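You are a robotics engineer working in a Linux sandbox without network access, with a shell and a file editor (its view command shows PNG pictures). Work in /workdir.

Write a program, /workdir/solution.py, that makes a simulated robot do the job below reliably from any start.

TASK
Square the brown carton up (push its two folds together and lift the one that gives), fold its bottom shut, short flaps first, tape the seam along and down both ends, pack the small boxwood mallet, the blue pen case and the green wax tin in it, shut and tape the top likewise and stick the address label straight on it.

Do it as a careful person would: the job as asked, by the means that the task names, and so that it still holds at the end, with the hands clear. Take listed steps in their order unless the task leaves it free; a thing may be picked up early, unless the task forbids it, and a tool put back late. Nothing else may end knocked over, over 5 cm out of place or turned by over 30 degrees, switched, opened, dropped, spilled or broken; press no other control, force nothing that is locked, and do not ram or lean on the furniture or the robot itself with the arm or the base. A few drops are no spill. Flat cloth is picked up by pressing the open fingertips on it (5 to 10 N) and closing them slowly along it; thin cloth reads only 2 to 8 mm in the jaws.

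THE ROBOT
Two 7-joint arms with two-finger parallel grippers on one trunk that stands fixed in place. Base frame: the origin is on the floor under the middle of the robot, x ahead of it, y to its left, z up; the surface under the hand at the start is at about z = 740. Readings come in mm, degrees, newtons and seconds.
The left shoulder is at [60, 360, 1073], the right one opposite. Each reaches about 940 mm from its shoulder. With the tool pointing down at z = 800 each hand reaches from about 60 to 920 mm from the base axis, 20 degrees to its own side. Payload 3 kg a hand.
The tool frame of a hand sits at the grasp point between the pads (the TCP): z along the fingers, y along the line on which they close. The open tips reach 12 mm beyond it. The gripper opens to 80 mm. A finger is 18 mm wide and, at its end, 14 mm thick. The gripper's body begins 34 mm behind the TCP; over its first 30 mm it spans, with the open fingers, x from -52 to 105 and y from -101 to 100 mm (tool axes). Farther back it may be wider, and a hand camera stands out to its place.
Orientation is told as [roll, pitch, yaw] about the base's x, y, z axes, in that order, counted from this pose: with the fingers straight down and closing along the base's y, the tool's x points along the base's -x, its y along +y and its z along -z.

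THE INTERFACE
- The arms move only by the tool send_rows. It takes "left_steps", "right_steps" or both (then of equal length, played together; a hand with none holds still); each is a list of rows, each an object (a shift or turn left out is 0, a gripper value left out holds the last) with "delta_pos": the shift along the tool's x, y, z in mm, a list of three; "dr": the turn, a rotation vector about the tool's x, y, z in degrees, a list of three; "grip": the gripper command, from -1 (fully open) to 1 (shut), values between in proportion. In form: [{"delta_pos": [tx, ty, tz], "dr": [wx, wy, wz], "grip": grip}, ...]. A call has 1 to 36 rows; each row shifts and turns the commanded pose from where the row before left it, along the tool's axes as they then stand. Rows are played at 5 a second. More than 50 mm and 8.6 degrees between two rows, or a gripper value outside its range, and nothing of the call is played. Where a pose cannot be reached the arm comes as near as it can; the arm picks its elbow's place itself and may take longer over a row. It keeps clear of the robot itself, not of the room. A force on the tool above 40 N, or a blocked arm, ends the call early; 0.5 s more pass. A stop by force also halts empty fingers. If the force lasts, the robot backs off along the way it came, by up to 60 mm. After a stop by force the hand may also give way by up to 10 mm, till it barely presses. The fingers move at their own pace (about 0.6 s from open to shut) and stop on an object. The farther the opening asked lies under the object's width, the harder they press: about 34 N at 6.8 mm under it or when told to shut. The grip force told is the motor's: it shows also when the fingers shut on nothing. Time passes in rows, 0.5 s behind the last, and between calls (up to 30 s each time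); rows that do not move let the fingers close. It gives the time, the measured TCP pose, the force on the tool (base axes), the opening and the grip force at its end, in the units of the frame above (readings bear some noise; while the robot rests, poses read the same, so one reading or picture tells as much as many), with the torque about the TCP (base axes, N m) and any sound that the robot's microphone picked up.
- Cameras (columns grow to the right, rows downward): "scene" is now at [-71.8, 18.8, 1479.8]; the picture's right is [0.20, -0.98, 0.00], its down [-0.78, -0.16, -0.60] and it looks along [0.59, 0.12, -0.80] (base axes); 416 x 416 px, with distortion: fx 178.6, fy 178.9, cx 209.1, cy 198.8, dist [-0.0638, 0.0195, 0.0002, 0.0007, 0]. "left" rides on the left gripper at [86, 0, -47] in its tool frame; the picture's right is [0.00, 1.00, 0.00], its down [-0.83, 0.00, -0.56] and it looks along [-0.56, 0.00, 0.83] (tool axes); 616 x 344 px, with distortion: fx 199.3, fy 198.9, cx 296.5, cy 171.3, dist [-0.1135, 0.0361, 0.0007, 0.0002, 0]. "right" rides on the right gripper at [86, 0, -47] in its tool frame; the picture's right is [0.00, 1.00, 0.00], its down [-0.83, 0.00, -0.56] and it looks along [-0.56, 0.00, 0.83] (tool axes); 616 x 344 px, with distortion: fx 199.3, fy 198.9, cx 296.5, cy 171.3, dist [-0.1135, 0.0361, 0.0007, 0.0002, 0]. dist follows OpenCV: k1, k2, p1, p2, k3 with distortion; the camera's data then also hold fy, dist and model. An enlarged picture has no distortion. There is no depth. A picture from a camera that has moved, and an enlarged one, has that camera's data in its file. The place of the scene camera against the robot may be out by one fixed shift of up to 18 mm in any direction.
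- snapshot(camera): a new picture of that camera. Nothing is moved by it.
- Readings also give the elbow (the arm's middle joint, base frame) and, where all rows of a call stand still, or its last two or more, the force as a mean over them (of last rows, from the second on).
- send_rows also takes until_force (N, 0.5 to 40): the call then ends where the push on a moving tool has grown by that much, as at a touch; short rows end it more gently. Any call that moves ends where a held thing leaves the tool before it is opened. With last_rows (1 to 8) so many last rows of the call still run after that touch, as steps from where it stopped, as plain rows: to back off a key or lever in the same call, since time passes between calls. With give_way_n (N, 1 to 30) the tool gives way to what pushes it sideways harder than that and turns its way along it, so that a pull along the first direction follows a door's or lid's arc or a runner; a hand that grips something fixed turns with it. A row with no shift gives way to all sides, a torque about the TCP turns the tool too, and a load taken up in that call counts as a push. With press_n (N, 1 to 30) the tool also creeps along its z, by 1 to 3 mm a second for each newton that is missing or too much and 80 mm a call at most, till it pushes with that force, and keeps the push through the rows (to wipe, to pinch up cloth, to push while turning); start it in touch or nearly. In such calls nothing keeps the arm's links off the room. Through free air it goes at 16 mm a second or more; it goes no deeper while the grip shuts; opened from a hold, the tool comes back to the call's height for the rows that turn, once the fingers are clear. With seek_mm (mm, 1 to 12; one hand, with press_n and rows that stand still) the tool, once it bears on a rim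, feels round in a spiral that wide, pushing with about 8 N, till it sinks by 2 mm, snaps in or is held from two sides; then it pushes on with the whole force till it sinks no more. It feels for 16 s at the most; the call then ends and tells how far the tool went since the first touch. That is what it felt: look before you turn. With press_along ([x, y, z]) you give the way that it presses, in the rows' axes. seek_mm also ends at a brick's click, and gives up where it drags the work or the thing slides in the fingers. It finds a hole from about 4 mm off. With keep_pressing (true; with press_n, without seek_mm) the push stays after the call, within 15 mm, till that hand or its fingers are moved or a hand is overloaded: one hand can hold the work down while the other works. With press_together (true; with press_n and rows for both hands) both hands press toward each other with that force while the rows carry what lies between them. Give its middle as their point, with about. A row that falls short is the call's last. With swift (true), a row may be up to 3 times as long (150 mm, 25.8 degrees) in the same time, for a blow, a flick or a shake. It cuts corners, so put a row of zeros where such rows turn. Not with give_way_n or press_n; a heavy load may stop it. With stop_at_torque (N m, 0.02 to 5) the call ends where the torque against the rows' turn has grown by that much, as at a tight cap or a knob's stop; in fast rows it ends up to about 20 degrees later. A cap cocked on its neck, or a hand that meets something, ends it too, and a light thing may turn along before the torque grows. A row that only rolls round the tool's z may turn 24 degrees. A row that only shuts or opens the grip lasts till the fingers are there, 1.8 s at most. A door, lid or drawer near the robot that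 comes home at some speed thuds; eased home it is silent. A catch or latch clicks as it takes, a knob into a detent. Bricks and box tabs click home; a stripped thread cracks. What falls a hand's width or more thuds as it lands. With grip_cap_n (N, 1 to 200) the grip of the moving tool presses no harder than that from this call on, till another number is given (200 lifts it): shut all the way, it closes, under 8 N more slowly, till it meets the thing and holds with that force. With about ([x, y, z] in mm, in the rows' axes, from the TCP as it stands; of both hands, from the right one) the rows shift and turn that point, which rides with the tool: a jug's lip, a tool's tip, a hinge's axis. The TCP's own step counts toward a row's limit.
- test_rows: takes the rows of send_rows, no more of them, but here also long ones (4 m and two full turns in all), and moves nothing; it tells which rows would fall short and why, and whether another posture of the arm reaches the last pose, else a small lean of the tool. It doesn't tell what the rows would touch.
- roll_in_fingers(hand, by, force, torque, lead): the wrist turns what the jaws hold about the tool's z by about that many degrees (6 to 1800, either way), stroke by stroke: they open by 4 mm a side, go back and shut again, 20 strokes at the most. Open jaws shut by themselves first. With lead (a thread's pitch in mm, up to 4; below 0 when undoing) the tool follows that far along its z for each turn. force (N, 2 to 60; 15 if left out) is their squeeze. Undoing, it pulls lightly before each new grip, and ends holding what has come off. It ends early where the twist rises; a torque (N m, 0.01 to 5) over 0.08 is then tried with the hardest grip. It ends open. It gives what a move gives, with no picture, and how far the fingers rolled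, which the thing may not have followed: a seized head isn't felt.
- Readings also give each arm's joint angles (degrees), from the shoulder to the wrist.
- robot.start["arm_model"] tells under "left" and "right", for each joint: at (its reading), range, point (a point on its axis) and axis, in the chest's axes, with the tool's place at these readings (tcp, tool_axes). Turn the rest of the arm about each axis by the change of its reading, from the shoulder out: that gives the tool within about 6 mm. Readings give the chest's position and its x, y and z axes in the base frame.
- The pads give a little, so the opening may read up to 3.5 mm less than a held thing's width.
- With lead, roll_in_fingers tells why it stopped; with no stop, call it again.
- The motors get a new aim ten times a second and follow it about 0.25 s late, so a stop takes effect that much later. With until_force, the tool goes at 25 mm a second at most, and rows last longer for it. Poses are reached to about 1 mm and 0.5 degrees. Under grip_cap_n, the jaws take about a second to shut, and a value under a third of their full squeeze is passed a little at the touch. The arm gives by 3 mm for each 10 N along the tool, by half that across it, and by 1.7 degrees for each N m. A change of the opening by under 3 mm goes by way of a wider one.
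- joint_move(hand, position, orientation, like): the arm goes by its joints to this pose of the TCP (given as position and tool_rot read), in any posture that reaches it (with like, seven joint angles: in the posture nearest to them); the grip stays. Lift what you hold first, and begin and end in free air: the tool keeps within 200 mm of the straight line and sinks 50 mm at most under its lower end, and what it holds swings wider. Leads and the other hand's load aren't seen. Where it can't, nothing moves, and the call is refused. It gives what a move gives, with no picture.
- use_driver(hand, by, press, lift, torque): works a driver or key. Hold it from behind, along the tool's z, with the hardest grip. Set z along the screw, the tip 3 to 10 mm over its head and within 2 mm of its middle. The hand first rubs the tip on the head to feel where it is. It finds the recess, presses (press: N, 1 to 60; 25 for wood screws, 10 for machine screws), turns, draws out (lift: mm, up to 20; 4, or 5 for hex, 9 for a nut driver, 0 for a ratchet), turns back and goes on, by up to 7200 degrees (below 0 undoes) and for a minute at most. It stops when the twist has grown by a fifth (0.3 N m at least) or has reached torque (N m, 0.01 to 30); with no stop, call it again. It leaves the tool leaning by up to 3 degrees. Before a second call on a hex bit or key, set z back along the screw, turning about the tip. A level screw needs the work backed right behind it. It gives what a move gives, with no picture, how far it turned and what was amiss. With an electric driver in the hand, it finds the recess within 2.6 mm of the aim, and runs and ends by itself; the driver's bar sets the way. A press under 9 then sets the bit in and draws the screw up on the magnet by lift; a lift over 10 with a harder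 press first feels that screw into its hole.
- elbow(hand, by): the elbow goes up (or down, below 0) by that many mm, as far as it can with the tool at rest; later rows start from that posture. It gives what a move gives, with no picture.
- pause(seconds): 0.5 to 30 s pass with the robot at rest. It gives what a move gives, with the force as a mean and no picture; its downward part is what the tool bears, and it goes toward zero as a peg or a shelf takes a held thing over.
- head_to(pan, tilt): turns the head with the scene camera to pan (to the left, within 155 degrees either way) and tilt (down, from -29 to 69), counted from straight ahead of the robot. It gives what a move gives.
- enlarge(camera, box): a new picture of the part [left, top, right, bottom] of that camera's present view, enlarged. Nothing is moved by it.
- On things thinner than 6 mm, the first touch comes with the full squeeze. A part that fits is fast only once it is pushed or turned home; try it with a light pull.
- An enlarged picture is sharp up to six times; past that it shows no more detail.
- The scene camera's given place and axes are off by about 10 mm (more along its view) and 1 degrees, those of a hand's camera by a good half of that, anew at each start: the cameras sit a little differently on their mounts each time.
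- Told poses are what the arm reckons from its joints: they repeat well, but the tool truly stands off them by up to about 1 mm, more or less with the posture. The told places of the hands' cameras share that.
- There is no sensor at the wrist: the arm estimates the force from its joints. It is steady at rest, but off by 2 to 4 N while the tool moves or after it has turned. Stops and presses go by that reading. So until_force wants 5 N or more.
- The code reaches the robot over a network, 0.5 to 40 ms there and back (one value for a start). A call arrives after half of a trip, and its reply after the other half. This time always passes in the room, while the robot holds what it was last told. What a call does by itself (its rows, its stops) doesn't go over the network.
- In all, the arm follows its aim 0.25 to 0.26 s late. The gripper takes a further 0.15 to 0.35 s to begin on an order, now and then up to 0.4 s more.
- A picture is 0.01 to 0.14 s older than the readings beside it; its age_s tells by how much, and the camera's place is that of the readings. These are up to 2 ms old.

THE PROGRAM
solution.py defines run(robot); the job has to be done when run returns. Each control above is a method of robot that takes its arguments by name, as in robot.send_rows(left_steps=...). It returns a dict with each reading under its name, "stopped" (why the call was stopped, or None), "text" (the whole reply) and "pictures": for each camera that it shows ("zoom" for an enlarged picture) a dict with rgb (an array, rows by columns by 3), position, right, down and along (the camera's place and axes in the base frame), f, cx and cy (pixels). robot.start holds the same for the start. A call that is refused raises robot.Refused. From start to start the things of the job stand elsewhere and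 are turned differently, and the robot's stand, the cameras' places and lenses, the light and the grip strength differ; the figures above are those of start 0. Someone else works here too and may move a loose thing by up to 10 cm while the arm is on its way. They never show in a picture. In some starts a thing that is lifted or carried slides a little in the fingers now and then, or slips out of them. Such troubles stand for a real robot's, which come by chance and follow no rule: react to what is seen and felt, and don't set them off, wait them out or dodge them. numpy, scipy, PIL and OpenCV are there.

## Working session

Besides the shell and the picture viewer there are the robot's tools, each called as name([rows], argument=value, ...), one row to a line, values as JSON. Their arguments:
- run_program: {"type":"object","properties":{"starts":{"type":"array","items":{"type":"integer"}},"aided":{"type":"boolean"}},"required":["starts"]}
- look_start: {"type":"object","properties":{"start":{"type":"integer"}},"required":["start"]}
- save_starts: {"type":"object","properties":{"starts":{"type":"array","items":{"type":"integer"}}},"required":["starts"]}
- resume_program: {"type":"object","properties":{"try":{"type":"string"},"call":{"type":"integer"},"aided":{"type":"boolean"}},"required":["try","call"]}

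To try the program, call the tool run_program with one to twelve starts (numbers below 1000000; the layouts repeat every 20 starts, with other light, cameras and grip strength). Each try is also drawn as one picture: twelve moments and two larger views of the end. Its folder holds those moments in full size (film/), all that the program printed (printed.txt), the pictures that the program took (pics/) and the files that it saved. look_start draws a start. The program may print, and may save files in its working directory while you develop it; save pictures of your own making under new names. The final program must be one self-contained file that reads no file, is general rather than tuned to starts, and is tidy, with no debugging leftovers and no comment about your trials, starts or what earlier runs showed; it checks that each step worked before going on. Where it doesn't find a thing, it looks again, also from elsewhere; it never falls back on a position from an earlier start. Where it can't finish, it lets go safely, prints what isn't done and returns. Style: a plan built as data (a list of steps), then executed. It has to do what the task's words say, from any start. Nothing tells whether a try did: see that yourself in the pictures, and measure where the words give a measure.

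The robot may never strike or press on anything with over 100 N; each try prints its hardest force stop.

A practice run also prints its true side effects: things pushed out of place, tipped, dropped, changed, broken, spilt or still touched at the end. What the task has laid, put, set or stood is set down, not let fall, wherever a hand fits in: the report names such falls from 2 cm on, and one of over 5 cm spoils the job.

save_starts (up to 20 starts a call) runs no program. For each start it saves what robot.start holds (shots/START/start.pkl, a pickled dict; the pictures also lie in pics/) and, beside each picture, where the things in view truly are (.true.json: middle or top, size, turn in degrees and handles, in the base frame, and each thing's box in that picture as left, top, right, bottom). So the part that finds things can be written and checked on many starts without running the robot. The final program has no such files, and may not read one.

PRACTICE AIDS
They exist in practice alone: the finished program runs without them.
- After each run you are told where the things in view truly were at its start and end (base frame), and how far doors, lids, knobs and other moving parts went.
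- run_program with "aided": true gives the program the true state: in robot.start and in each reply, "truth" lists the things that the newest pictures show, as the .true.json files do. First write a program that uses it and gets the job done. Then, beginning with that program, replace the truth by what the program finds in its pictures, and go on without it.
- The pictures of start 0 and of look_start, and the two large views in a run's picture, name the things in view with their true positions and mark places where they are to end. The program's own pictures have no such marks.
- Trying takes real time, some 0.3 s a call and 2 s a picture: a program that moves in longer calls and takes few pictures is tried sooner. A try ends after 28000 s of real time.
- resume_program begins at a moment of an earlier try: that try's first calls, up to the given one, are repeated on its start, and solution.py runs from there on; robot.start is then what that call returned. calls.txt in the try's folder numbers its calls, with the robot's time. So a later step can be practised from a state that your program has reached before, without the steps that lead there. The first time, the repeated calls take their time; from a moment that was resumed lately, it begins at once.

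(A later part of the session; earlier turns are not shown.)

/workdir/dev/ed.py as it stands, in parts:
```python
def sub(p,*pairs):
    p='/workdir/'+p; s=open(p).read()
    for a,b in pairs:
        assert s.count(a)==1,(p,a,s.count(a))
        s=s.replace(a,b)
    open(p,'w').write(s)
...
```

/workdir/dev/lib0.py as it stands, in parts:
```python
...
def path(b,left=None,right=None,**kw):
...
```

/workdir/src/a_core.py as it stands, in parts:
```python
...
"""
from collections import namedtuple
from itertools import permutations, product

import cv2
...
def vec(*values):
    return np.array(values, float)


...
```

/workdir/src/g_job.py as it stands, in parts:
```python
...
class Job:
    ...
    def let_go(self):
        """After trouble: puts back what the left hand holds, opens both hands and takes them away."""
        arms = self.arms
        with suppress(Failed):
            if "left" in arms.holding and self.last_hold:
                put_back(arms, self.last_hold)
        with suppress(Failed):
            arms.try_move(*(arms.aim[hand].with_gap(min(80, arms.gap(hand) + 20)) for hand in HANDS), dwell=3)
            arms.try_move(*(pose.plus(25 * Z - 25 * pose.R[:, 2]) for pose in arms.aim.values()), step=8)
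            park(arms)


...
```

```bash
cd /workdir && cat src/d_pack.py src/e_label.py src/f_room.py
```

```text
# ---------------------------------------------------------------- packing

def on_mallet(x, axis_height, roll, lean, gap):
    R = rot(X, roll) @ tool_axes(X, lean)
    return Pose(vec(x, 0, axis_height) - 3.5 * R[:, 2], R, gap)


# holds: poses of the hand in the item's Place to pack it with; more_holds: others that will do to shift it;
# turns: turns of that Place that leave the item alike; laid: the hand in the carton's Place as it lets go. The hand
# fits in only along the carton, so the pen case goes in crosswise with the tin on it, and the mallet beside them.
Item = namedtuple("Item", "widths holds more_holds turns laid")
ITEMS = {
    "pen case": Item((40, 24), [Pose(vec(0, 0, 20), tool_axes(X, -23), 66)],
                     [Pose(vec(x, 0, 20), tool_axes(X, lean), 66) for x in (0, -25, 25) for lean in (-12, 0)], (0, 180),
                     Pose(vec(14, 8, 38), tool_axes(Y, -23))),
    "tin": Item((55,), [Pose(vec(0, 0, 20), tool_axes(X, -5), 80)], [Pose(vec(0, 0, 20), tool_axes(X, -20), 80)],
                range(0, 360, 20), Pose(vec(14, -14, 53), tool_axes(Y, -9))),
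    "mallet": Item((51, 23), [on_mallet(-34, 26.5, roll, 0, 70) for roll in (0, 16, -16)],
                   [on_mallet(20, 25, roll, 6, 44) for roll in (0, 22)] + [on_mallet(-34, 27, 12, -12, 70)], (0,),
                   Pose(vec(-42, 44, 52), rot(X, 24) @ tool_axes(X, -3))),
}


def feel(arms, hand, pose, push, above=4.0, below=10.0):
    """Lowers the hand toward pose step by step till it pushes; returns how far over pose that was."""
    arms.go(hand, pose.plus(above * Z), step=10, dwell=3)
    free = arms.force(hand)[2]
    for height in np.arange(above - 1.5, -below, -1.5):
        arms.go(hand, pose.plus(height * Z), dwell=2)
        if arms.force(hand)[2] - free > push:
            return height
    raise Failed("the fingers meet nothing")


def best_pose(arms, poses, things, room):
    """Of the left hand's poses within reach, the one with most room on the way in; None if there is none."""
    model = arms.model["left"]
    rated = [(min(clearance(hands_at(*(pose.plus(-back * pose.R[:, 2]) for back in (0, 50, 100))), things), 30), pose)
             for pose in poses]
    rated = [(free, model.best_posture(way_in(arms, pose)[1:] + [pose], TWISTS[:3])[0], pose) for free, pose in rated if free >= room]
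    rated = [(free + min(margin, 40) / 4, pose) for free, margin, pose in rated if margin > 3]
    return max(rated, key=lambda entry: entry[0])[1] if rated else None


def best_hold(arms, name, things, room):
    item = ITEMS[name]
    return best_pose(arms, [things[name].moved(yaw=turn)(hold) for hold in item.holds for turn in item.turns], without(things, name), room)


def way_in(arms, hold):
    """Poses along the fingers' line toward hold. The first is far enough from the wall for the hand to turn."""
    top, *rest = (hold.plus(-back * hold.R[:, 2]) for back in (230, 130, 90, 55))
    return [arms.model["left"].within_reach(pose) for pose in (top.plus(min(0, 375 - top.p[1]) * Y), *rest)]


def whole_way(arms, place, pose, goal):
    """In to pose, along with the item from place to goal, and out again."""
    over = [place.toward(goal, share)(place.inside(pose)) for share in (0, 0.5, 1)]
    return way_in(arms, pose) + over + way_in(arms, over[-1])[:0:-1]


def come_to(arms, place, pose, goal):
    hover(arms, 260, left=way_in(arms, pose)[0])
    arms.set_elbow("left", whole_way(arms, place, pose, goal))
    arms.go("left", way_in(arms, pose))
    place.confirm()


def take(arms, name, place, hold, goal):
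    come_to(arms, place, hold, goal)
    arms.go("left", hold, step=10)
    arms.grasp("left", *ITEMS[name].widths)
    arms.go("left", way_in(arms, hold.with_gap(0))[-1], step=8)


def set_down(arms, hold):
    held = hold.with_gap(0)
    arms.go("left", [way_in(arms, held)[-1], held.plus(10 * Z)], step=15)
    arms.try_move(held, step=4, until_force=10)
    arms.grip("left", hold.gap)
    arms.go("left", way_in(arms, hold)[::-1])


def carry(arms, name, place, hold, goal):
    take(arms, name, place, hold, goal)
    set_down(arms, goal(place.inside(hold)))


def carry_high(arms, name, place, hold, goal):
    take(arms, name, place, hold, goal)
    arms.go("left", [way_in(arms, pose.with_gap(0))[1] for pose in (hold, goal(place.inside(hold)))], step=20)
    set_down(arms, goal(place.inside(hold)))


def drag(arms, name, place, touch, goal):
    """Presses the fingertips on an item at touch and slides it to goal."""
    come_to(arms, place, touch, goal)
    feel(arms, "left", touch, 9)
    pressed = place.inside(arms.aim["left"])
    arms.go("left", [place.toward(goal, share)(pressed) for share in sweep(0, 1, 0.1)], step=8, turn=3)
    arms.go("left", way_in(arms, arms.aim["left"])[::-1])


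def lay_in(arms, name, box):
    item = ITEMS[name]
    laid = box(item.laid)
    hover(arms, 240, left=laid)
    arms.set_elbow("left", [laid.plus(100 * Z), laid], (45, 35, 55))
    box.confirm()
    arms.go("left", laid.plus(90 * Z), step=20)
    arms.go("left", laid.plus(40 * Z), step=10)
    arms.go("left", laid.plus(20 * Z), step=5)
    arms.try_move(laid, step=3, until_force=7)
    arms.check_hold("left", *item.widths)
    arms.grip("left", arms.gap("left") + 13)
    arms.shift("left", 30 * Z, step=10)
    arms.shift("left", 200 * Z)
    peek(arms, "left", "laid " + name)  # DEV


def put_back(arms, hold):
    way = way_in(arms, hold.with_gap(0))
    hover(arms, 240, left=way[0])
    arms.go("left", way)
    set_down(arms, hold)


# ---------------------------------------------------------------- the label

TOP = RIM_UPRIGHT + CARD / 2
LABEL_LENGTH = 114.0
STUCK_LABEL = Look("white", 180, (0, 0, TOP), [cuboid((-57, 57), (-38, 38), (TOP,))])
LABEL_END, LABEL_SIDE = 57.0, 43.5   # where its far end is laid in the carton's Place: on the left flap


def pinching_label(x, y, z, grasp, pitch=35, gap=None):
    """One finger over the label and one under it; grasp tells the camera's side and the wrist's lean."""
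    side, lean = grasp
    return Pose(vec(x, y, z), rot(Y, pitch - 90) @ tool_axes(side * Y, side * lean), gap)


def take_label(arms, feeder, box):
    """Peels the label off by its free end; returns the grasp."""
    def way(grasp):
        picking = [feeder(pinching_label(x, 0, z, grasp, gap=36)) for x, z in ((-80, 220), (-80, 130), (-80, 84), (-52, 84))]
        laying = box(pinching_label(LABEL_END - 76, LABEL_SIDE, TOP + 130, grasp))
        return picking + [picking[0].toward(laying, share) for share in sweep(0, 1, 0.1)] + [laying.plus(-100 * Z)]

    rated = {(side, lean): arms.model["left"].best_posture(way((side, lean)), rolls=ROLLS) for lean in (-30, -43) for side in (1, -1)}
    grasp = max(rated, key=lambda key: min(rated[key][0], 12))
    above, over, before, pinch = way(grasp)[:4]
    if not arms.swing("left", above, rated[grasp][1]):
        raise Failed("the left hand cannot come at the label")
    arms.go("left", [above, over], step=25)
    feeder.confirm()
    arms.go("left", before, step=20)
    arms.go("left", [pinch] + [pinch.with_gap(gap) for gap in (24, 12, 0)], step=6, dwell=3)
    arms.holding.add("left")
    arms.go("left", [feeder(pinching_label(x, 0, z, grasp)) for x, z in ((-57, 97), (-57, 120), (-60, 160))], step=6)
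    arms.go("left", above.plus(20 * Z).with_gap(0), step=20)
    return grasp


def on_label(box, x, z, gap=24, lean=26):
    R = tool_axes(X, lean)
    return box(Pose(vec(LABEL_END + x, LABEL_SIDE, TOP + z) - R @ vec(9, 0, 12), R, gap))


def lay_label(arms, box, grasp):
    """Lays the label from its far end, has the right hand press that end and draws the fingers off."""
    def at(x, z, pitch, gap=None):
        return box(pinching_label(LABEL_END + x, LABEL_SIDE, TOP + z, grasp, pitch, gap))

    arms.go("left", [at(-79, 135, 35), at(-79, 92, 35)], step=25, turn=5, dwell=3)
    box.confirm()
    arms.go("left", [at(-80, 77, 35), at(-90, 60, 42), at(-98, 43, 52)], step=4)
    hover(arms, 260, right=on_label(box, 30, 40))
    arms.go("right", [on_label(box, 30, 40), on_label(box, -8, 8)])
    arms.go("right", on_label(box, -8, -4), step=4, dwell=3)
    arms.go("left", at(-98, 43, 52, 14), dwell=3)
    arms.go("left", at(-122, 45, 52), step=3)
    arms.go("left", [at(-140, 62, 52), at(-140, 75, 52).plus(60 * Y)])
    arms.go("right", on_label(box, -8, 8), step=6)
    arms.go("right", [on_label(box, 10, 40), on_label(box, 10, 70).plus(-160 * Y)])


def press_label(arms, box):
    hover(arms, TOP + 60, right=on_label(box, -6, 8, 8, 10))
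    for gap, places in ((8, sweep(-6, -108, 13)), (44, sweep(-108, -6, 13))):
        arms.go("right", on_label(box, places[0], 8, gap, 10), dwell=2)
        arms.go("right", [on_label(box, x, z, gap, 10) for x in places for z in (6, 1, -4, -4, -4, 6)])


# ---------------------------------------------------------------- choosing where to work

def crowding(points, things):
    """The cost of having the points among the things; items can be moved away, the rest cannot."""
    in_the_way = sum(clearance(points, {name: things[name]}) < 8 for name in ITEMS if name in things)
    return 70 * in_the_way + max(0, 22 - clearance(points, without(things, *ITEMS))) ** 2


def cheapest(options, cost, points, things):
    """The option with the least sum of its own cost and the crowding of its points."""
    best, least = None, np.inf
    for option in sorted(options, key=cost):
        if cost(option) >= least:
            break
        total = cost(option) + crowding(points(option), things)
        if total < least:
            best, least = option, total
    if best is None or clearance(points(best), without(things, *ITEMS)) < -5:
        raise Failed("there is no room for the carton")
    return best


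def apart(a, b):
    return np.linalg.norm(a.p - b.p) + 2 * abs(wrap(a.yaw - b.yaw))


def along(way, points):
    return np.vstack([place.at(points) for place in way])


def best_way(points, start, goal, things):
    """Places from start to goal for a thing with those points, by a detour where that keeps it clear."""
    def way(by):
        return [start.toward(by, share) for share in sweep(0, 0.8, 0.2)] + [by.toward(goal, share) for share in sweep(0, 1, 0.2)]

    middle = start.toward(goal, 0.5)
    detours = [Place(middle.x + x, middle.y + y, start.toward(goal, share).yaw)
               for x in range(-60, 61, 20) for y in range(-60, 61, 20) for share in (0, 0.5, 1)]
    return way(cheapest(detours, lambda by: apart(by, middle) / 2, lambda by: along(way(by)[1:], points), things))


Spots = namedtuple("Spots", "flat lying work packing needed")


def choose_spots(arms, things):
    """Where the carton is to be opened, squared and packed, and the points that this work needs free."""
    start, edge, things = things["flat carton"], things["table"].x, without(things, "flat carton")
    rim, wall = RIM_UPRIGHT, HALF_LENGTH + 2 * ROLLER_RADIUS

    packing = np.vstack([STANDING, lattice((-122, 122), (-175, 175), (88, 88), 20), lattice((-190, 190), (-30, 30), (40, 40), 20),
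                         hands_at(on_short_flap(1, rim, 0, 18), holding_gun(wall, rim - 45, 80).with_gap(22),
                                  *(squeezing(hand, 106, 30, False, 25) for hand in HANDS))])
    near_wall = holding_gun(-wall, rim - 47, 41)
    spots = [Place(x, y, yaw) for x in range(470, 640, 10) for y in range(-140, 110, 10) for yaw in (0, 8) if x > edge + 145]
    work = cheapest([spot for spot in spots if arms.model["right"].span(spot(near_wall)) > 272],
                    lambda spot: apart(spot, Place(550, -10)), lambda spot: spot.at(packing), things)

    squaring = np.vstack([lattice((-137, 137), (-40, LEFT_FOLD + 15), (5, 5), 20),
                          vec(0, LEFT_FOLD + 10, 0) + lattice((-137, 137), (0, 0), (0, 170)) @ rot(X, OVERBEND - 90),
                          vec(TUBE / 2, 0, 0) + lattice((0, 0), (-40, LEFT_FOLD + 20), (0, 175)) @ rot(Y, -45),
                          hands_at(*(at_left_fold(angle) for angle in (40, 56, 64, 72)), at_left_fold(94, 8))])
    lying = cheapest([Place(x, y) for x in range(380, 640, 10) for y in range(-280, 20, 10) if x > edge + 120],
                     lambda spot: apart(spot, Place(490, work.y - 95)) / 2, lambda spot: spot.at(squaring), things)

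    opening = np.vstack([FLAT, hands_at(*(at_fold(hand, FLAT_ANGLE, 12) for hand in HANDS))])
    spots = [lying.moved(x, y, yaw) for x in range(-120, 121, 20) for y in range(-30, 171, 10) for yaw in range(-20, 21, 10)]
    holds = {hand: at_fold(hand, FLAT_ANGLE) for hand in HANDS}
    flat = cheapest([spot for spot in spots if spot.x > edge + 120 and min(arms.model[hand].span(spot(holds[hand])) for hand in HANDS) > 318],
                    lambda spot: apart(spot, lying) / 2, lambda spot: spot.at(opening), things)

    needed = [work.at(packing), lying.at(squaring), flat.at(opening), along(best_way(FLAT, start, flat, things)[1:], FLAT),
              along(best_way(STANDING, stood_up(lying), work, things), STANDING)]
    choose_spots.parts=needed  # DEV
    return Spots(flat, lying, work, needed[0], np.vstack(needed))


def is_ready(arms, name, things, spots, room=7):
    """Whether an item is out of the carton's way and can be seen and taken when its turn comes."""
    then = {**without(things, "flat carton", *list(ITEMS)[:list(ITEMS).index(name)]), "open carton": spots.work}
    points = outline(name, things[name])
    sight = np.vstack([points + share * (HEAD - points) for share in (0, 0.1, 0.2)])
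    return (min(clearance(sight, without(then, *ITEMS)), clearance(spots.needed, {name: things[name]})) > room
            and best_hold(arms, name, then, room) is not None)


def plan_shift(arms, name, things, spots, room):
    """How to bring an item to the nearest place where it is ready: carry or drag, the hand's pose and that place."""
    item, place, others = ITEMS[name], things[name], without(things, name)
    holds = item.holds + item.more_holds
    touches = [] if name == "mallet" else [Pose(vec(0, 0, 36), tool_axes(Y), 80 if name == "pen case" else 4)]
    moves = [(x, y, turn) for x in range(-260, 261, 20) for y in range(-260, 401, 20)
             for turn in ((0,) if name == "tin" else range(-30, 31, 15))]
    goals = [place.moved(*move) for move in sorted(moves, key=lambda move: np.linalg.norm(move * vec(1, 1.5, 3)))]
    ready = [other for other in ITEMS if other in others and is_ready(arms, other, things, spots)]
    least = min(room - 12, clearance(outline(name, place), others) - 1)
    for skill, poses, lift in ((carry, holds, 35), (carry_high, holds, 105), (drag, touches, 0)):
        pose = best_pose(arms, [place.moved(yaw=turn)(pose) for pose in poses for turn in item.turns], others, room - 11)
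        for goal in goals if pose else ():
            points, way = outline(name, goal), [place.toward(goal, share) for share in sweep(0.2, 1, 0.2)]
            if (points[:, 0].min() > things["table"].x + 25 and clearance(points, others) > 15
                    and all(clearance(np.vstack([outline(name, at), hand_points(at(place.inside(pose)))]) + lift * Z, others) > least
                            for at in way)
                    and is_ready(arms, name, {**things, name: goal}, spots, room)
                    and all(is_ready(arms, other, {**things, name: goal}, spots) for other in ready)
                    and best_pose(arms, [goal(place.inside(pose))], others, room - 11)
                    and arms.model["left"].best_posture(whole_way(arms, place, pose, goal))[0] > 2):
                return skill, pose, goal
    return None


def first_shift(arms, names, things, spots):
    """The item to shift first, and how, on the way to having as many of the named ones ready as can be."""
    unready, plans = [name for name in names if not is_ready(arms, name, things, spots)], []
    for order in permutations(reversed(unready)):
        then, shifts, stuck = dict(things), [], 0
        for name in order:
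            if not is_ready(arms, name, then, spots):
                shift = plan_shift(arms, name, then, spots, 16) or plan_shift(arms, name, then, spots, 9)
                if shift:
                    shifts.append((name, *shift))
                    then[name] = shift[-1]
                stuck += shift is None
        plans.append((stuck, shifts[0] if shifts else None))
        if not stuck:
            break
    return min(plans, key=lambda plan: plan[0])[1]
```

```bash
cd /workdir && cat dev/dbg.py dev/mk dev/dry dev/dry.py dev/resume dev/sum dev/why
```

```text
# ======== DEV ONLY
import builtins, json
def log(*a):
    with open('log.txt','a') as f: builtins.print(*a,file=f)
_call=Arms.call
def T(arms): return {t['name'].replace('brown carton ',''):t for t in arms.now.get('truth',[])}
def I(v): return str(np.round(v).astype(int).tolist()).replace(' ','')
def call(self,name,**k):
    import inspect
    r=_call(self,name,**k); self.n=getattr(self,'n',0)+1
    with open('replies.jsonl','a') as f: f.write(json.dumps({'call':name,**{k:v for k,v in r.items() if k not in('pictures','text')},'tail':r['text'].split('head pan, tilt')[-1]},default=str)+'\n')
    if name in('snapshot','enlarge'): return r
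    fn=[f.function for f in inspect.stack(0)[1:] if f.function not in('_send','try_move','move','go','shift','grip','both','wait','call')][0]
    l=self.now; t=T(self); s=f"{self.n} {fn[:12]} t{l['clock']:.0f}"
    for h in HANDS:
        if h+'_steps' in k or k.get('hand')==h: s+=f" {h[0]}{I(l[h+'_position'])} F{I(l[h+'_wrist_force'])} g{l[h+'_finger_gap']:.0f}"
        elif np.linalg.norm(l[h+'_wrist_force'])>6: s+=f" {h[0]}F{I(l[h+'_wrist_force'])}"
        q=np.array(l[h+'_joint angles']); m=self.model[h]
        if (h+'_steps' in k and np.minimum(q-m.range[:,0],m.range[:,1]-q).min()<4) or k.get('hand')==h: s+=' q'+I(q)
    old=getattr(self,'seen',{}); new={}
    if 'brown carton' in t: c=t['brown carton']; new['C']=f"{I(c['centre'])}y{c['yaw']:.0f}t{c['tilt']:.0f}"
    for n in sorted(t):
        if 'now' in t[n] and n not in('back wall','right wall'): new[''.join(w[0] for w in n.split()[:2])]=f":{t[n]['now']:.0f}"
    for h in HANDS:
        held=getattr(self,'held',{}); self.held=held
        if l[h+'_finger_force']>5:
            c=[(np.linalg.norm(t[n]['centre']-self.pose(h).p),n) for n,_ in NAMES.values() if n in t and 'label' not in n]
            if c and min(c)[0]<75:
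                n=min(c)[1]; v=(t[n]['centre']-self.pose(h).p)@self.pose(h).R
                if h not in held or np.linalg.norm(v-held[h])>2.5: s+=f" {'IN' if h not in held else 'SLID'}{I(v)}"; held[h]=v
        else: held.pop(h,None)
    s+=''.join(f' {a}{b}' for a,b in new.items() if old.get(a)!=b); self.seen={**old,**new}
    tail=[x for x in r['text'].split('head pan, tilt')[-1].split('\n')[1:] if not x.startswith('stops so far')]
    log(s,' / '.join(tail)[:200])
    return r
Arms.call=call
_init=Arms.__init__
def init(self,robot):
    if 'arm_model' not in robot.start: robot.start['arm_model']=ARM_MODEL
    _init(self,robot)
Arms.__init__=init
def truth(arms,cam='scene'): arms.call('snapshot',camera=cam); return T(arms)
def true_box(arms):
    t=truth(arms); c=t['brown carton']; yaw=wrap(c['yaw'],180)
    if 'inside' in t: return Place(*t['inside']['top'][:2],yaw)
    p=Place(*c['centre'][:2],c['yaw']).moved(y=-86.6 if c['centre'][2]<830 else 86.6); return Place(p.x,p.y,yaw)
def _proj(c,P):
    P=np.atleast_2d(P)-c['position']; x=P@c['right']/(P@c['along']); y=P@c['down']/(P@c['along'])
    if 'dist' in c:
        k1,k2,p1,p2,k3=c['dist']; r2=x*x+y*y; g=1+k1*r2+k2*r2*r2
        x,y=x*g,y*g
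    return np.c_[c['cx']+c['f']*x,c['cy']+c.get('fy',c['f'])*y]
def szoom(arms,P,half=45):
    if not hasattr(arms,'sc'): arms.sc=arms.call('snapshot',camera='scene')['pictures']['scene']
    x,y=_proj(arms.sc,vec(*P))[0]
    return arms.call('enlarge',camera='scene',box=[int(x-half),int(y-half),int(x+half),int(y+half)])
def true_things(arms,cam='scene'):
    t=truth(arms,cam); out={}
    for k,n,d in(('pen case','blue pen case',0),('tin','green wax tin',0),('mallet','small boxwood mallet',90),('feeder','address label',90),('gun','blue tape gun',0)):
        if n in t: out[k]=Place(*t[n]['centre'][:2],t[n]['yaw']+d)
    return out
def show(arms,cam='scene'):
    t=truth(arms,cam)
    log('   ',*[f"{n.split()[-1]}{I(v['centre'])}y{v['yaw']:.0f}t{v['tilt']:.0f}" for n,v in t.items() if 'tilt' in v])
def cam_pose(target,along,dist,down):
    a=unit(along); r=unit(np.cross(down,a)); d=np.cross(a,r)
    R=Rotation.from_matrix(np.c_[r,d,a]@np.c_[vec(0,1,0),vec(-.829,0,-.559),vec(-.559,0,.829)].T).as_matrix()
    return Pose(vec(*target)-a*dist-R@vec(86,0,-47),R)
def hzoom(arms,h,k=2,at=(300,172)):
    w,hh=308/k,172/k
    return arms.call('enlarge',camera=h,box=[int(at[0]-w),int(at[1]-hh),int(at[0]+w),int(at[1]+hh)])
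import pickle
_look=Eye.look
def look(self,*a,**k):
    import inspect
    v=_look(self,*a,**k)
    with open('views.pkl','ab') as f: pickle.dump(dict(tag=getattr(self,'tag',None),fn=[x.function for x in inspect.stack(0)[1:5]],picture=v.picture,error=self.error,truth=T(self.arms),hands={h:tuple(self.arms.pose(h))[:2]+(self.arms.gap(h),) for h in HANDS},n=self.arms.n),f)
    return v
Eye.look=look
NAMES={'pen case':('blue pen case',0),'tin':('green wax tin',0),'mallet':('small boxwood mallet',90),'feeder':('address label',90),'gun':('blue tape gun',0)}
def places(t):
    o={k:Place(*t[n]['centre'][:2],t[n]['yaw']+d) for k,(n,d) in NAMES.items() if n in t}
    if 'inside' in t: o['flat carton']=Place(*t['inside']['top'][:2],t['inside']['yaw']+90).moved(45,-85)
    if 'leaflet' in t: o['leaflet']=Place(*t['leaflet']['centre'][:2],t['leaflet']['yaw']+90).moved(-96.5)
    return o
Place.__repr__=lambda p:f"({p.x:.0f},{p.y:.0f},{p.yaw:.0f})"
def diff(p,q): return f"[{p.x-q.x:.1f},{p.y-q.y:.1f},{wrap(p.yaw-q.yaw,180):.1f}]"
def seen(arms,name,place,share,old):
    t=T(arms); P=places(t)
    if name=='box':
        P={}
        if 'brown carton' in t:
            c=t['brown carton']; P['box']=Place(*c['centre'][:2],c['yaw']).moved(y=-86.6 if c['centre'][2]<830 else 86.6)
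    log('  seen',name,place,'%.2f'%share,'moved',diff(place,old),'err',diff(place,P[name]) if name in P else '?')

def peek(arms,cam,tag,view=None):
    pic=view.picture if view else arms.picture(cam)
    with open('hand.pkl','ab') as f: pickle.dump(dict(tag=tag,cam=cam,picture=pic,truth=T(arms),hands={h:tuple(arms.pose(h))[:2]+(arms.gap(h),) for h in HANDS},n=arms.n,eye=EYES.get(cam)),f)
    if tag.startswith('laid'): log('   ',*[f"{n.split()[-1]}{I(v['centre'])}y{v['yaw']:.0f}t{v['tilt']:.0f}" for n,v in T(arms).items() if n in('brown carton','blue pen case','green wax tin','small boxwood mallet')])
EYES={}
_hi=HandEye.__init__; _hl=HandEye.look
def hi(self,arms,hand): _hi(self,arms,hand); EYES[hand]=(self.shift,self.table_colour)
def hl(self,*a): v=_hl(self); peek(self.arms,self.hand,'look',v); return v
HandEye.__init__=hi; HandEye.look=hl
class Halt(Exception): pass
FAILS=[]; MAX_FAILS=5
def failed(job,title,e):
    import traceback; log('FAIL',title,repr(e)[:200],[f'{f.name}:{f.lineno}' for f in traceback.extract_tb(e.__traceback__)[1:] if f.name not in('move','go','both')])
    dump(job,'FAIL '+title); FAILS.append(e)
    if len(FAILS)>=MAX_FAILS: raise Halt
_attempt=attempt
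def attempt(job,*a): dump(job,*a); return _attempt(job,*a)
def dump(job,*a):
    state={k:v for k,v in vars(job).items() if k not in('arms','table','last_hold')}
    def plain(v):
        if isinstance(v,Place): return ('P',v.x,v.y,v.yaw)
        if isinstance(v,Spots): return ('S',*map(plain,v))
        if isinstance(v,dict): return {k:plain(x) for k,x in v.items()}
        return v
    if job.table:
        with open('state.pkl','ab') as f: pickle.dump(dict(n=job.arms.n,title=a[0],state=plain(state),table=plain({k:v for k,v in vars(job.table).items() if k not in('arms','eye','eyes','view')}),error=job.table.eye.error,colour=job.table.eye.table_colour,eyes=EYES),f)
_run=run
def run(robot):
    try: _run(robot)
    except Halt: pass
    except Exception as e:
        import traceback; log('FAIL crash',repr(e)[:200],[f'{f.name}:{f.lineno}' for f in traceback.extract_tb(e.__traceback__)[1:]])
#!/bin/bash
cd /workdir
if [ -n "$1" ]; then
cat src/*.py > solution.py
python3 -c "
import pickle;print('ARM_MODEL=',pickle.load(open('shots/0/start.pkl','rb'))['arm_model'])" >> solution.py
cat dev/dbg.py >> solution.py; cat "$@" >> solution.py
else cat src/*.py | grep -v '# DEV$' > solution.py; fi
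python3 -m py_compile solution.py
#!/bin/bash
cd /workdir; OMP_NUM_THREADS=1 python3 dev/dry.py "$@" 2>&1 | cut -c1-${W:-500}
"""Kinematic dry run of the whole plan on the layouts: dev/dry.py [layouts]; prints only tight spots."""
import sys,os,subprocess,inspect; sys.path[:0]=['/workdir','/workdir/dev']
subprocess.run('/workdir/dev/mk')
from plot import *
from kin import ARM,S,Rot,spheres,arm_gap
import solution as so
from multiprocessing import Pool
SKIP=('_send','try_move','move','go','shift','grip','both','wait','call','swing','turn_wrist','set_elbow','hover','note','send_rows','joint_move','grasp')
class Fake:
    class Refused(Exception): pass
    def __init__(s):
        s.q={h:np.array(S[h+'_joint angles'],float) for h in HANDS}; s.cmd={h:ARM[h].fk(s.q[h])[:2] for h in s.q}; s.t=0; s.bad={}; s.g=dict(left=80,right=80)
        s.start={**s.reply(),'arm_model':S['arm_model']}
    def reply(s):
        r={'stopped':None,'text':'heard: snap','clock':s.t,'chest position':[0,0,1073],'chest axes':np.eye(3).tolist()}
        for h,q in s.q.items():
            p,R=s.cmd[h]
            r.update({h+'_position':p,h+'_tool_rot':Rot.from_matrix(R@FINGERS_DOWN).as_euler('xyz',degrees=True),h+'_wrist_force':[0,0,2*s.t],h+'_finger_gap':s.g[h],h+'_joint angles':q})
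        return r
    def where(s):
        fn=[f for f in inspect.stack(0)[1:] if f.function not in SKIP]
        return f'{s.title}/{fn[0].function}+{fn[0].lineno-fn[0].frame.f_code.co_firstlineno}'
    def note(s,fn,hands,err={}):
        def low(k,v,lim):
            if v<lim and v<s.bad.get((fn.split('+')[0],k),(1e9,))[0]: s.bad[fn.split('+')[0],k]=v,fn.split('+')[1]
        low('gap',arm_gap(s.q['left'],s.q['right']),18); th=s.job.things
        for h in hands:
            q=s.q[h]; m=ARM[h].margin(q); p,R,P,A=ARM[h].fk(q)
            low(f'{h[0]}J{m.argmin()+1}',m.min(),3); low(h[0]+'miss',-err.get(h,0),-1); low(h[0]+'straight',q[3],33)
            if h=='left': low('elbow',393-P[3][1],4)
            B=spheres(h,q)[30:]
            for n in('table','leaflet'): low(h[0]+n,min(clearance(B[B[:,3]==r,:3],{n:th[n]})-r for r in set(B[:,3])-{60,25,30}),15)
            H=hand_points(Pose(p,R,s.g[h]))
            if 'lay_in' in fn:
                F=s.job.spots.work.at(np.vstack([lattice((x,x),(-85,85),(100,185),10) for x in(-120,120)]+[lattice((-120,120),(y,y),(104,104),5) for y in(-85,85)]))
                B=B[np.isin(B[:,3],(58,45,50,48))]; low('flapsarm',(np.linalg.norm(B[:,None,:3]-F,axis=-1)-B[:,3:]).min(),8); low('flapshand',np.linalg.norm(H[:,None]-F,axis=-1).min(),8)
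            for n in th:
                if n in('table','leaflet') or n=='feeder' and 'take_label' not in fn or n=='gun' and 'tape the' not in s.title or n in ITEMS and n not in s.title and 'room' not in s.title[:9]: low(h[0]+'H'+n,clearance(H,{n:th[n]}),5)
    def send_rows(s,**k):
        fn=s.where(); hs=[h for h in HANDS if h+'_steps' in k]; n=len(k[hs[0]+'_steps'])
        for i in range(n):
            err={}
            for h in hs:
                row=k[h+'_steps'][i]; p,R=s.cmd[h]; s.cmd[h]=p+R@row['delta_pos'],R@Rot.from_rotvec(row['dr'],degrees=True).as_matrix()
                s.q[h],err[h]=ARM[h].ik(s.q[h],*s.cmd[h],it=8); s.g[h]=40*(1-row['grip']) if 'grip' in row else s.g[h]
            if i%3==0 or i==n-1: s.note(fn,hs,err)
        s.t+=n/5+.5
        if VERBOSE and VERBOSE in fn: print(fn.split('/')[1],*[f"{h[0]}{s.cmd[h][0].round()} {s.q[h].round()}" for h in hs],round(arm_gap(s.q['left'],s.q['right'])),flush=True)
        return s.reply()
    def pause(s,seconds): s.t+=seconds; return s.reply()
    def joint_move(s,hand,position,orientation,like):
        R=Rot.from_euler('xyz',orientation,degrees=True).as_matrix()@FINGERS_DOWN; q0=s.q[hand]; fn=s.where()+'j'
        q,e=ARM[hand].ik(like,np.array(position),R)
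        if e>2: s.bad[fn.split('+')[0],'refused']=e,fn.split('+')[1]; raise s.Refused
        s.cmd[hand]=np.array(position),R; s.t+=2
        for t in np.linspace(.2,1,5): s.q[hand]=q0+(q-q0)*t; s.note(fn,[hand])
        if VERBOSE and VERBOSE in fn: print(fn.split('/')[1],hand,q.round(),flush=True)
        return s.reply()
VERBOSE=os.environ.get('V'); ONLY=os.environ.get('ONLY'); import warnings; warnings.simplefilter('ignore'); np.set_printoptions(suppress=True,linewidth=200,formatter={'float':lambda x:'%.0f'%x})
Arms.check_hold=lambda *a:None
Table.sighting=lambda s,p,look,camera=0:Sighting(p,look,None)
Table.locate=lambda s,n,camera=0:s.sighting(s.things[n],None)
def fb(s,rim,*st): s.state=st[0]; s.box=s.sighting(s.box,None); return s.box
Table.find_box=fb; Table.shows_tape=lambda s,rim:s.state==TAPED; Table.wary=False; Table.box=None
Table.find_tube=lambda s,g:(s.sighting(g.moved(y=12),None),94,1)
def lp(s): s.lab=getattr(s,'lab',0)+1; return s.lab>1 and s.table.box
Job.label_place=lp
exec(open('/workdir/dev/dry_stubs.py').read())
def one(i):
    r=Fake(); job=r.job=Job(r); job.table=Table.__new__(Table); job.things=job.table.things=dict(LAY[i]); job.gun_home=job.things['gun']; r.title='start'; park(job.arms); o=[]
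    for title,step,*a in PLAN[1:]:
        r.title=title
        if ONLY and title!='make room' and not any(k in title for k in ONLY.split(',')):
            job.table.box=job.spots.work
            if 'slide' in title: job.things['flat carton']=job.spots.flat
            if 'square' in title or 'pack' in title: job.things.pop(a[0] if a else 'flat carton')
            continue
        try: step(job,*a)
        except Failed as e: o.append(f'FAIL {title} {e}'); break
    short=lambda fn:''.join(w[:3] for w in fn.split('/')[0].split()[:4] if w!='the')+'/'+fn.split('/')[1]
    last=None
    for (fn,k),(v,line) in r.bad.items(): o.append(('| '+short(fn)+' ')*(fn!=last)+f'{k}={v:.0f}@{line}'); last=fn
    return ' '.join(map(str,[i,*job.spots[:3],'%.0fs'%r.t,*o]))
if __name__=='__main__':
    for l in Pool(2).imap(one,[int(a) for a in sys.argv[1:]] or range(20)): print(l,flush=True)
#!/usr/bin/env python3
"""dev/resume TRY 'part of step title' ['part of last title'] [extra file]: builds solution.py that goes on from that step; prints the call number"""
import sys,pickle,subprocess,numpy as np
np.set_printoptions(threshold=10**9,legacy='1.25')
d='/workdir/runs/'+sys.argv[1]; S=[]
with open(d+'/state.pkl','rb') as f:
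    while True:
        try: S.append(pickle.load(f))
        except EOFError: break
s=[x for x in S if sys.argv[2] in x['title']][0]
import base64,zlib
code=f'''
import base64,zlib
_S=pickle.loads(zlib.decompress(base64.b64decode({base64.b64encode(zlib.compress(pickle.dumps(s)))!r})))
_ji=Job.__init__
def _live(v):
    if isinstance(v,tuple) and v and v[0]=='P': return Place(*v[1:])
    if isinstance(v,tuple) and v and v[0]=='S': return Spots(*map(_live,v[1:]))
    if isinstance(v,dict): return {{k:_live(x) for k,x in v.items()}}
    return v
def ji(self,robot):
    _ji(self,robot); self.arms.n=_S['n']; vars(self).update(_live(_S['state']))
    arms=self.arms; self.table=Table.__new__(Table); self=self.table; self.arms=arms; vars(self).update(_live(_S['table']))
    self.eye=Eye(self.arms); self.eye.error,self.eye.table_colour=_S['error'],_S['colour']; self.eyes={{'scene':self.eye}}
    for h in HANDS:
        e=self.eyes[h]=HandEye.__new__(HandEye); e.arms,e.hand=self.arms,h; e.shift,e.table_colour=EYES[h]=_S['eyes'][h]
Job.__init__=lambda s,r:(ji(s,r),_S['title'][:4]=='FAIL' and s.let_go())[0]
_t=[p[0] for p in PLAN]
PLAN[:]=PLAN[_t.index(_S['title'].replace('FAIL ','')):[i for i,t in enumerate(_t) if {(sys.argv[3] if len(sys.argv)>3 else '')!r} in t][-1]+1]
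'''
open('/tmp/resume.py','w').write(code)
subprocess.run(['/workdir/dev/mk','/tmp/resume.py',*sys.argv[4:]])
print('call',s['n'])
#!/usr/bin/env python3
"""dev/sum RUN [regex] : per start the lines matching regex (default: FAIL and the two before)"""
import sys,glob,re
for d in sorted(glob.glob(f'/workdir/runs/{sys.argv[1]}_start*'),key=lambda d:int(re.findall(r'start(\d+)',d)[0])):
    s=re.findall(r'start(\d+)',d)[0]
    if len(sys.argv)>3 and s not in sys.argv[3:]: continue
    L=[re.sub(r' [a-z][a-z]:-?0\b','',l.rstrip()) for l in open(d+'/log.txt')]
    if len(sys.argv)>2 and sys.argv[2]: out=[l for l in L if re.search(sys.argv[2],l)]
    else: out=[x for i,l in enumerate(L) if l.startswith('FAIL') for x in L[i-1:i+1]] or ['ok '+[l for l in L if l[0].isdigit()][-1].split()[2]]
    for l in out: print(s+':',l.strip()[:230])
#!/usr/bin/env python3
"""dev/why RUN START [n]: joints and messages of the last n motion calls"""
import sys,json,numpy as np
L=[(i+1,json.loads(l)) for i,l in enumerate(open(f'/workdir/runs/{sys.argv[1]}_start{sys.argv[2]}/replies.jsonl'))]
L=[x for x in L if x[1]['call'] not in('snapshot','enlarge') and x[0]<=(int(sys.argv[4]) if len(sys.argv)>4 else 1e9)]
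I=lambda v:str(np.round(v).astype(int).tolist()).replace(' ','')
for i,r in L[-int(sys.argv[3]) if len(sys.argv)>3 else -1:]:
    print(i,r['call'][:5],*[f"{h[0]}{I(r[h+'_position'])}{I(r[h+'_tool_rot'])} q{I(r[h+'_joint angles'])} e{I(r[h+'_elbow'])}" for h in('left','right')],*[k[:5]+' '+str(v)[:160] for k,v in r.items() if 'reach' in k])
```

```bash
cd /workdir && cp -r src dev/bak_4 && cat dev/ed.py dev/views.py && python3 - <<'E'
import sys; sys.path.insert(0,'dev')
from ed import *
sub('src/a_core.py',("from collections import namedtuple\n","from collections import namedtuple\nfrom contextlib import suppress\n"))
sub('src/g_job.py',("""        with suppress(Failed):
            if "left" in""","""        with suppress(Failed, arms.robot.Refused):
            if "left" in"""),("""        with suppress(Failed):
            arms.try_move""","""        with suppress(Failed, arms.robot.Refused):
            arms.try_move"""))
sub('src/d_pack.py',("vec(-42, 44, 52)","vec(-42, 44, 53)"))
E
time dev/dry 0 6
```

```text
def sub(p,*pairs):
    p='/workdir/'+p; s=open(p).read()
    for a,b in pairs:
        assert s.count(a)==1,(p,a,s.count(a))
        s=s.replace(a,b)
    open(p,'w').write(s)
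def cut(p,a,b,new):
    """replace from marker a up to (not including) marker b"""
    p='/workdir/'+p; s=open(p).read(); assert s.count(a)==1,(a,s.count(a)); i=s.index(a); j=s.index(b,i+1) if b else len(s)
    open(p,'w').write(s[:i]+new+s[j:])
import pickle,glob,sys,cv2,numpy as np
sys.path.insert(0,'/workdir')
def views(d):
    out=[]
    with open(d+'/views.pkl','rb') as f:
        while True:
            try: out.append(pickle.load(f))
            except EOFError: return out
def runs(n): return sorted(glob.glob(f'/workdir/runs/{n}_start*'),key=lambda d:int(d.split('start')[-1]))
def sheet(ims,cols,name='m',size=None):
    ims=[np.clip(i,0,255).astype(np.uint8) for i in ims]
    ims=[np.dstack([i]*3) if i.ndim==2 else i for i in ims]
    if size: ims=[cv2.resize(i,(size,size*i.shape[0]//i.shape[1]),interpolation=cv2.INTER_AREA) for i in ims]
    ims+=[ims[0]*0]*(-len(ims)%cols)
    cv2.imwrite(f'/workdir/view/{name}.png',np.vstack([np.hstack(ims[i:i+cols]) for i in range(0,len(ims),cols)])[:,:,::-1])
from solution import *
NAMES={'pen case':('blue pen case',0),'tin':('green wax tin',0),'mallet':('small boxwood mallet',90),'feeder':('address label',90),'gun':('blue tape gun',0)}
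TAGS={'blue pen case':'pen case','green wax tin':'tin','small boxwood mallet':'mallet','label feeder':'feeder','blue tape gun':'gun','brown carton':'flat carton'}
def places(t):
    o={k:Place(*t[n]['centre'][:2],t[n]['yaw']+d) for k,(n,d) in NAMES.items() if n in t}
    if 'inside' in t: o['flat carton']=Place(*t['inside']['top'][:2],t['inside']['yaw']+90).moved(45,-85)
    if 'brown carton' in t: o['flat carton']=Place(*t['brown carton']['centre'][:2],t['brown carton']['yaw']+90).moved(0,-85)
    if 'leaflet' in t: o['leaflet']=Place(*t['leaflet']['centre'][:2],t['leaflet']['yaw']+90).moved(-96.5)
    return o
def overlay(v,parts,k=1,im=None):
    im=cv2.resize(v.picture['rgb'],None,fx=k,fy=k,interpolation=cv2.INTER_CUBIC) if im is None else im
    P=[v.pixels(p) for p in parts]; w,n=outline_of(P,v.shape)
    for p in w@np.vstack(P): cv2.circle(im,tuple(np.round((p+.5)*k-.5).astype(int).tolist()),1,(255,0,0),-1)
    return im
np.set_printoptions(precision=2,suppress=True,linewidth=200)
def table_colour(d):
    import json
    f=sorted(glob.glob(d+'/pics/*_scene.png'))
    f=[x for x in f if not x.endswith('000_scene.png')][0]
    c=json.load(open(f[:-4]+'.json')); c['rgb']=cv2.imread(f)[:,:,::-1].copy()
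    return colour_of_table(c,(420, 820), (-480, 480))
def view_of(d,i=-1): x=views(d)[i]; return View(x['picture'],x['error'],table_colour(d))
def hands(d):
    out=[]
    with open(d+'/hand.pkl','rb') as f:
        while True:
            try: out.append(pickle.load(f))
            except EOFError: return out
def hview(x): return View(x['picture'],np.r_[0,0,0,x['hands'][x['cam']][1]@x['eye'][0]],x['eye'][1])
0 (450,-70,20) (470,-150,0) (520,-30,8) 718s | tapbot/run_tape rJ4=3@25 | pacpencas/lay_in flapshand=4@8 | pactin/lay_in flapshand=4@9 | pacmal/lay_in flapshand=3@9 | taptop/run_tape rleaflet=15@7
6 (470,-110,0) (490,-140,0) (550,-10,8) 711s | pacpencas/lay_in flapshand=4@8 | pactin/lay_in flapshand=4@9 | pacmal/lay_in flapshand=3@9
real	0m35.598s
user	1m0.833s
sys	0m1.475s
```

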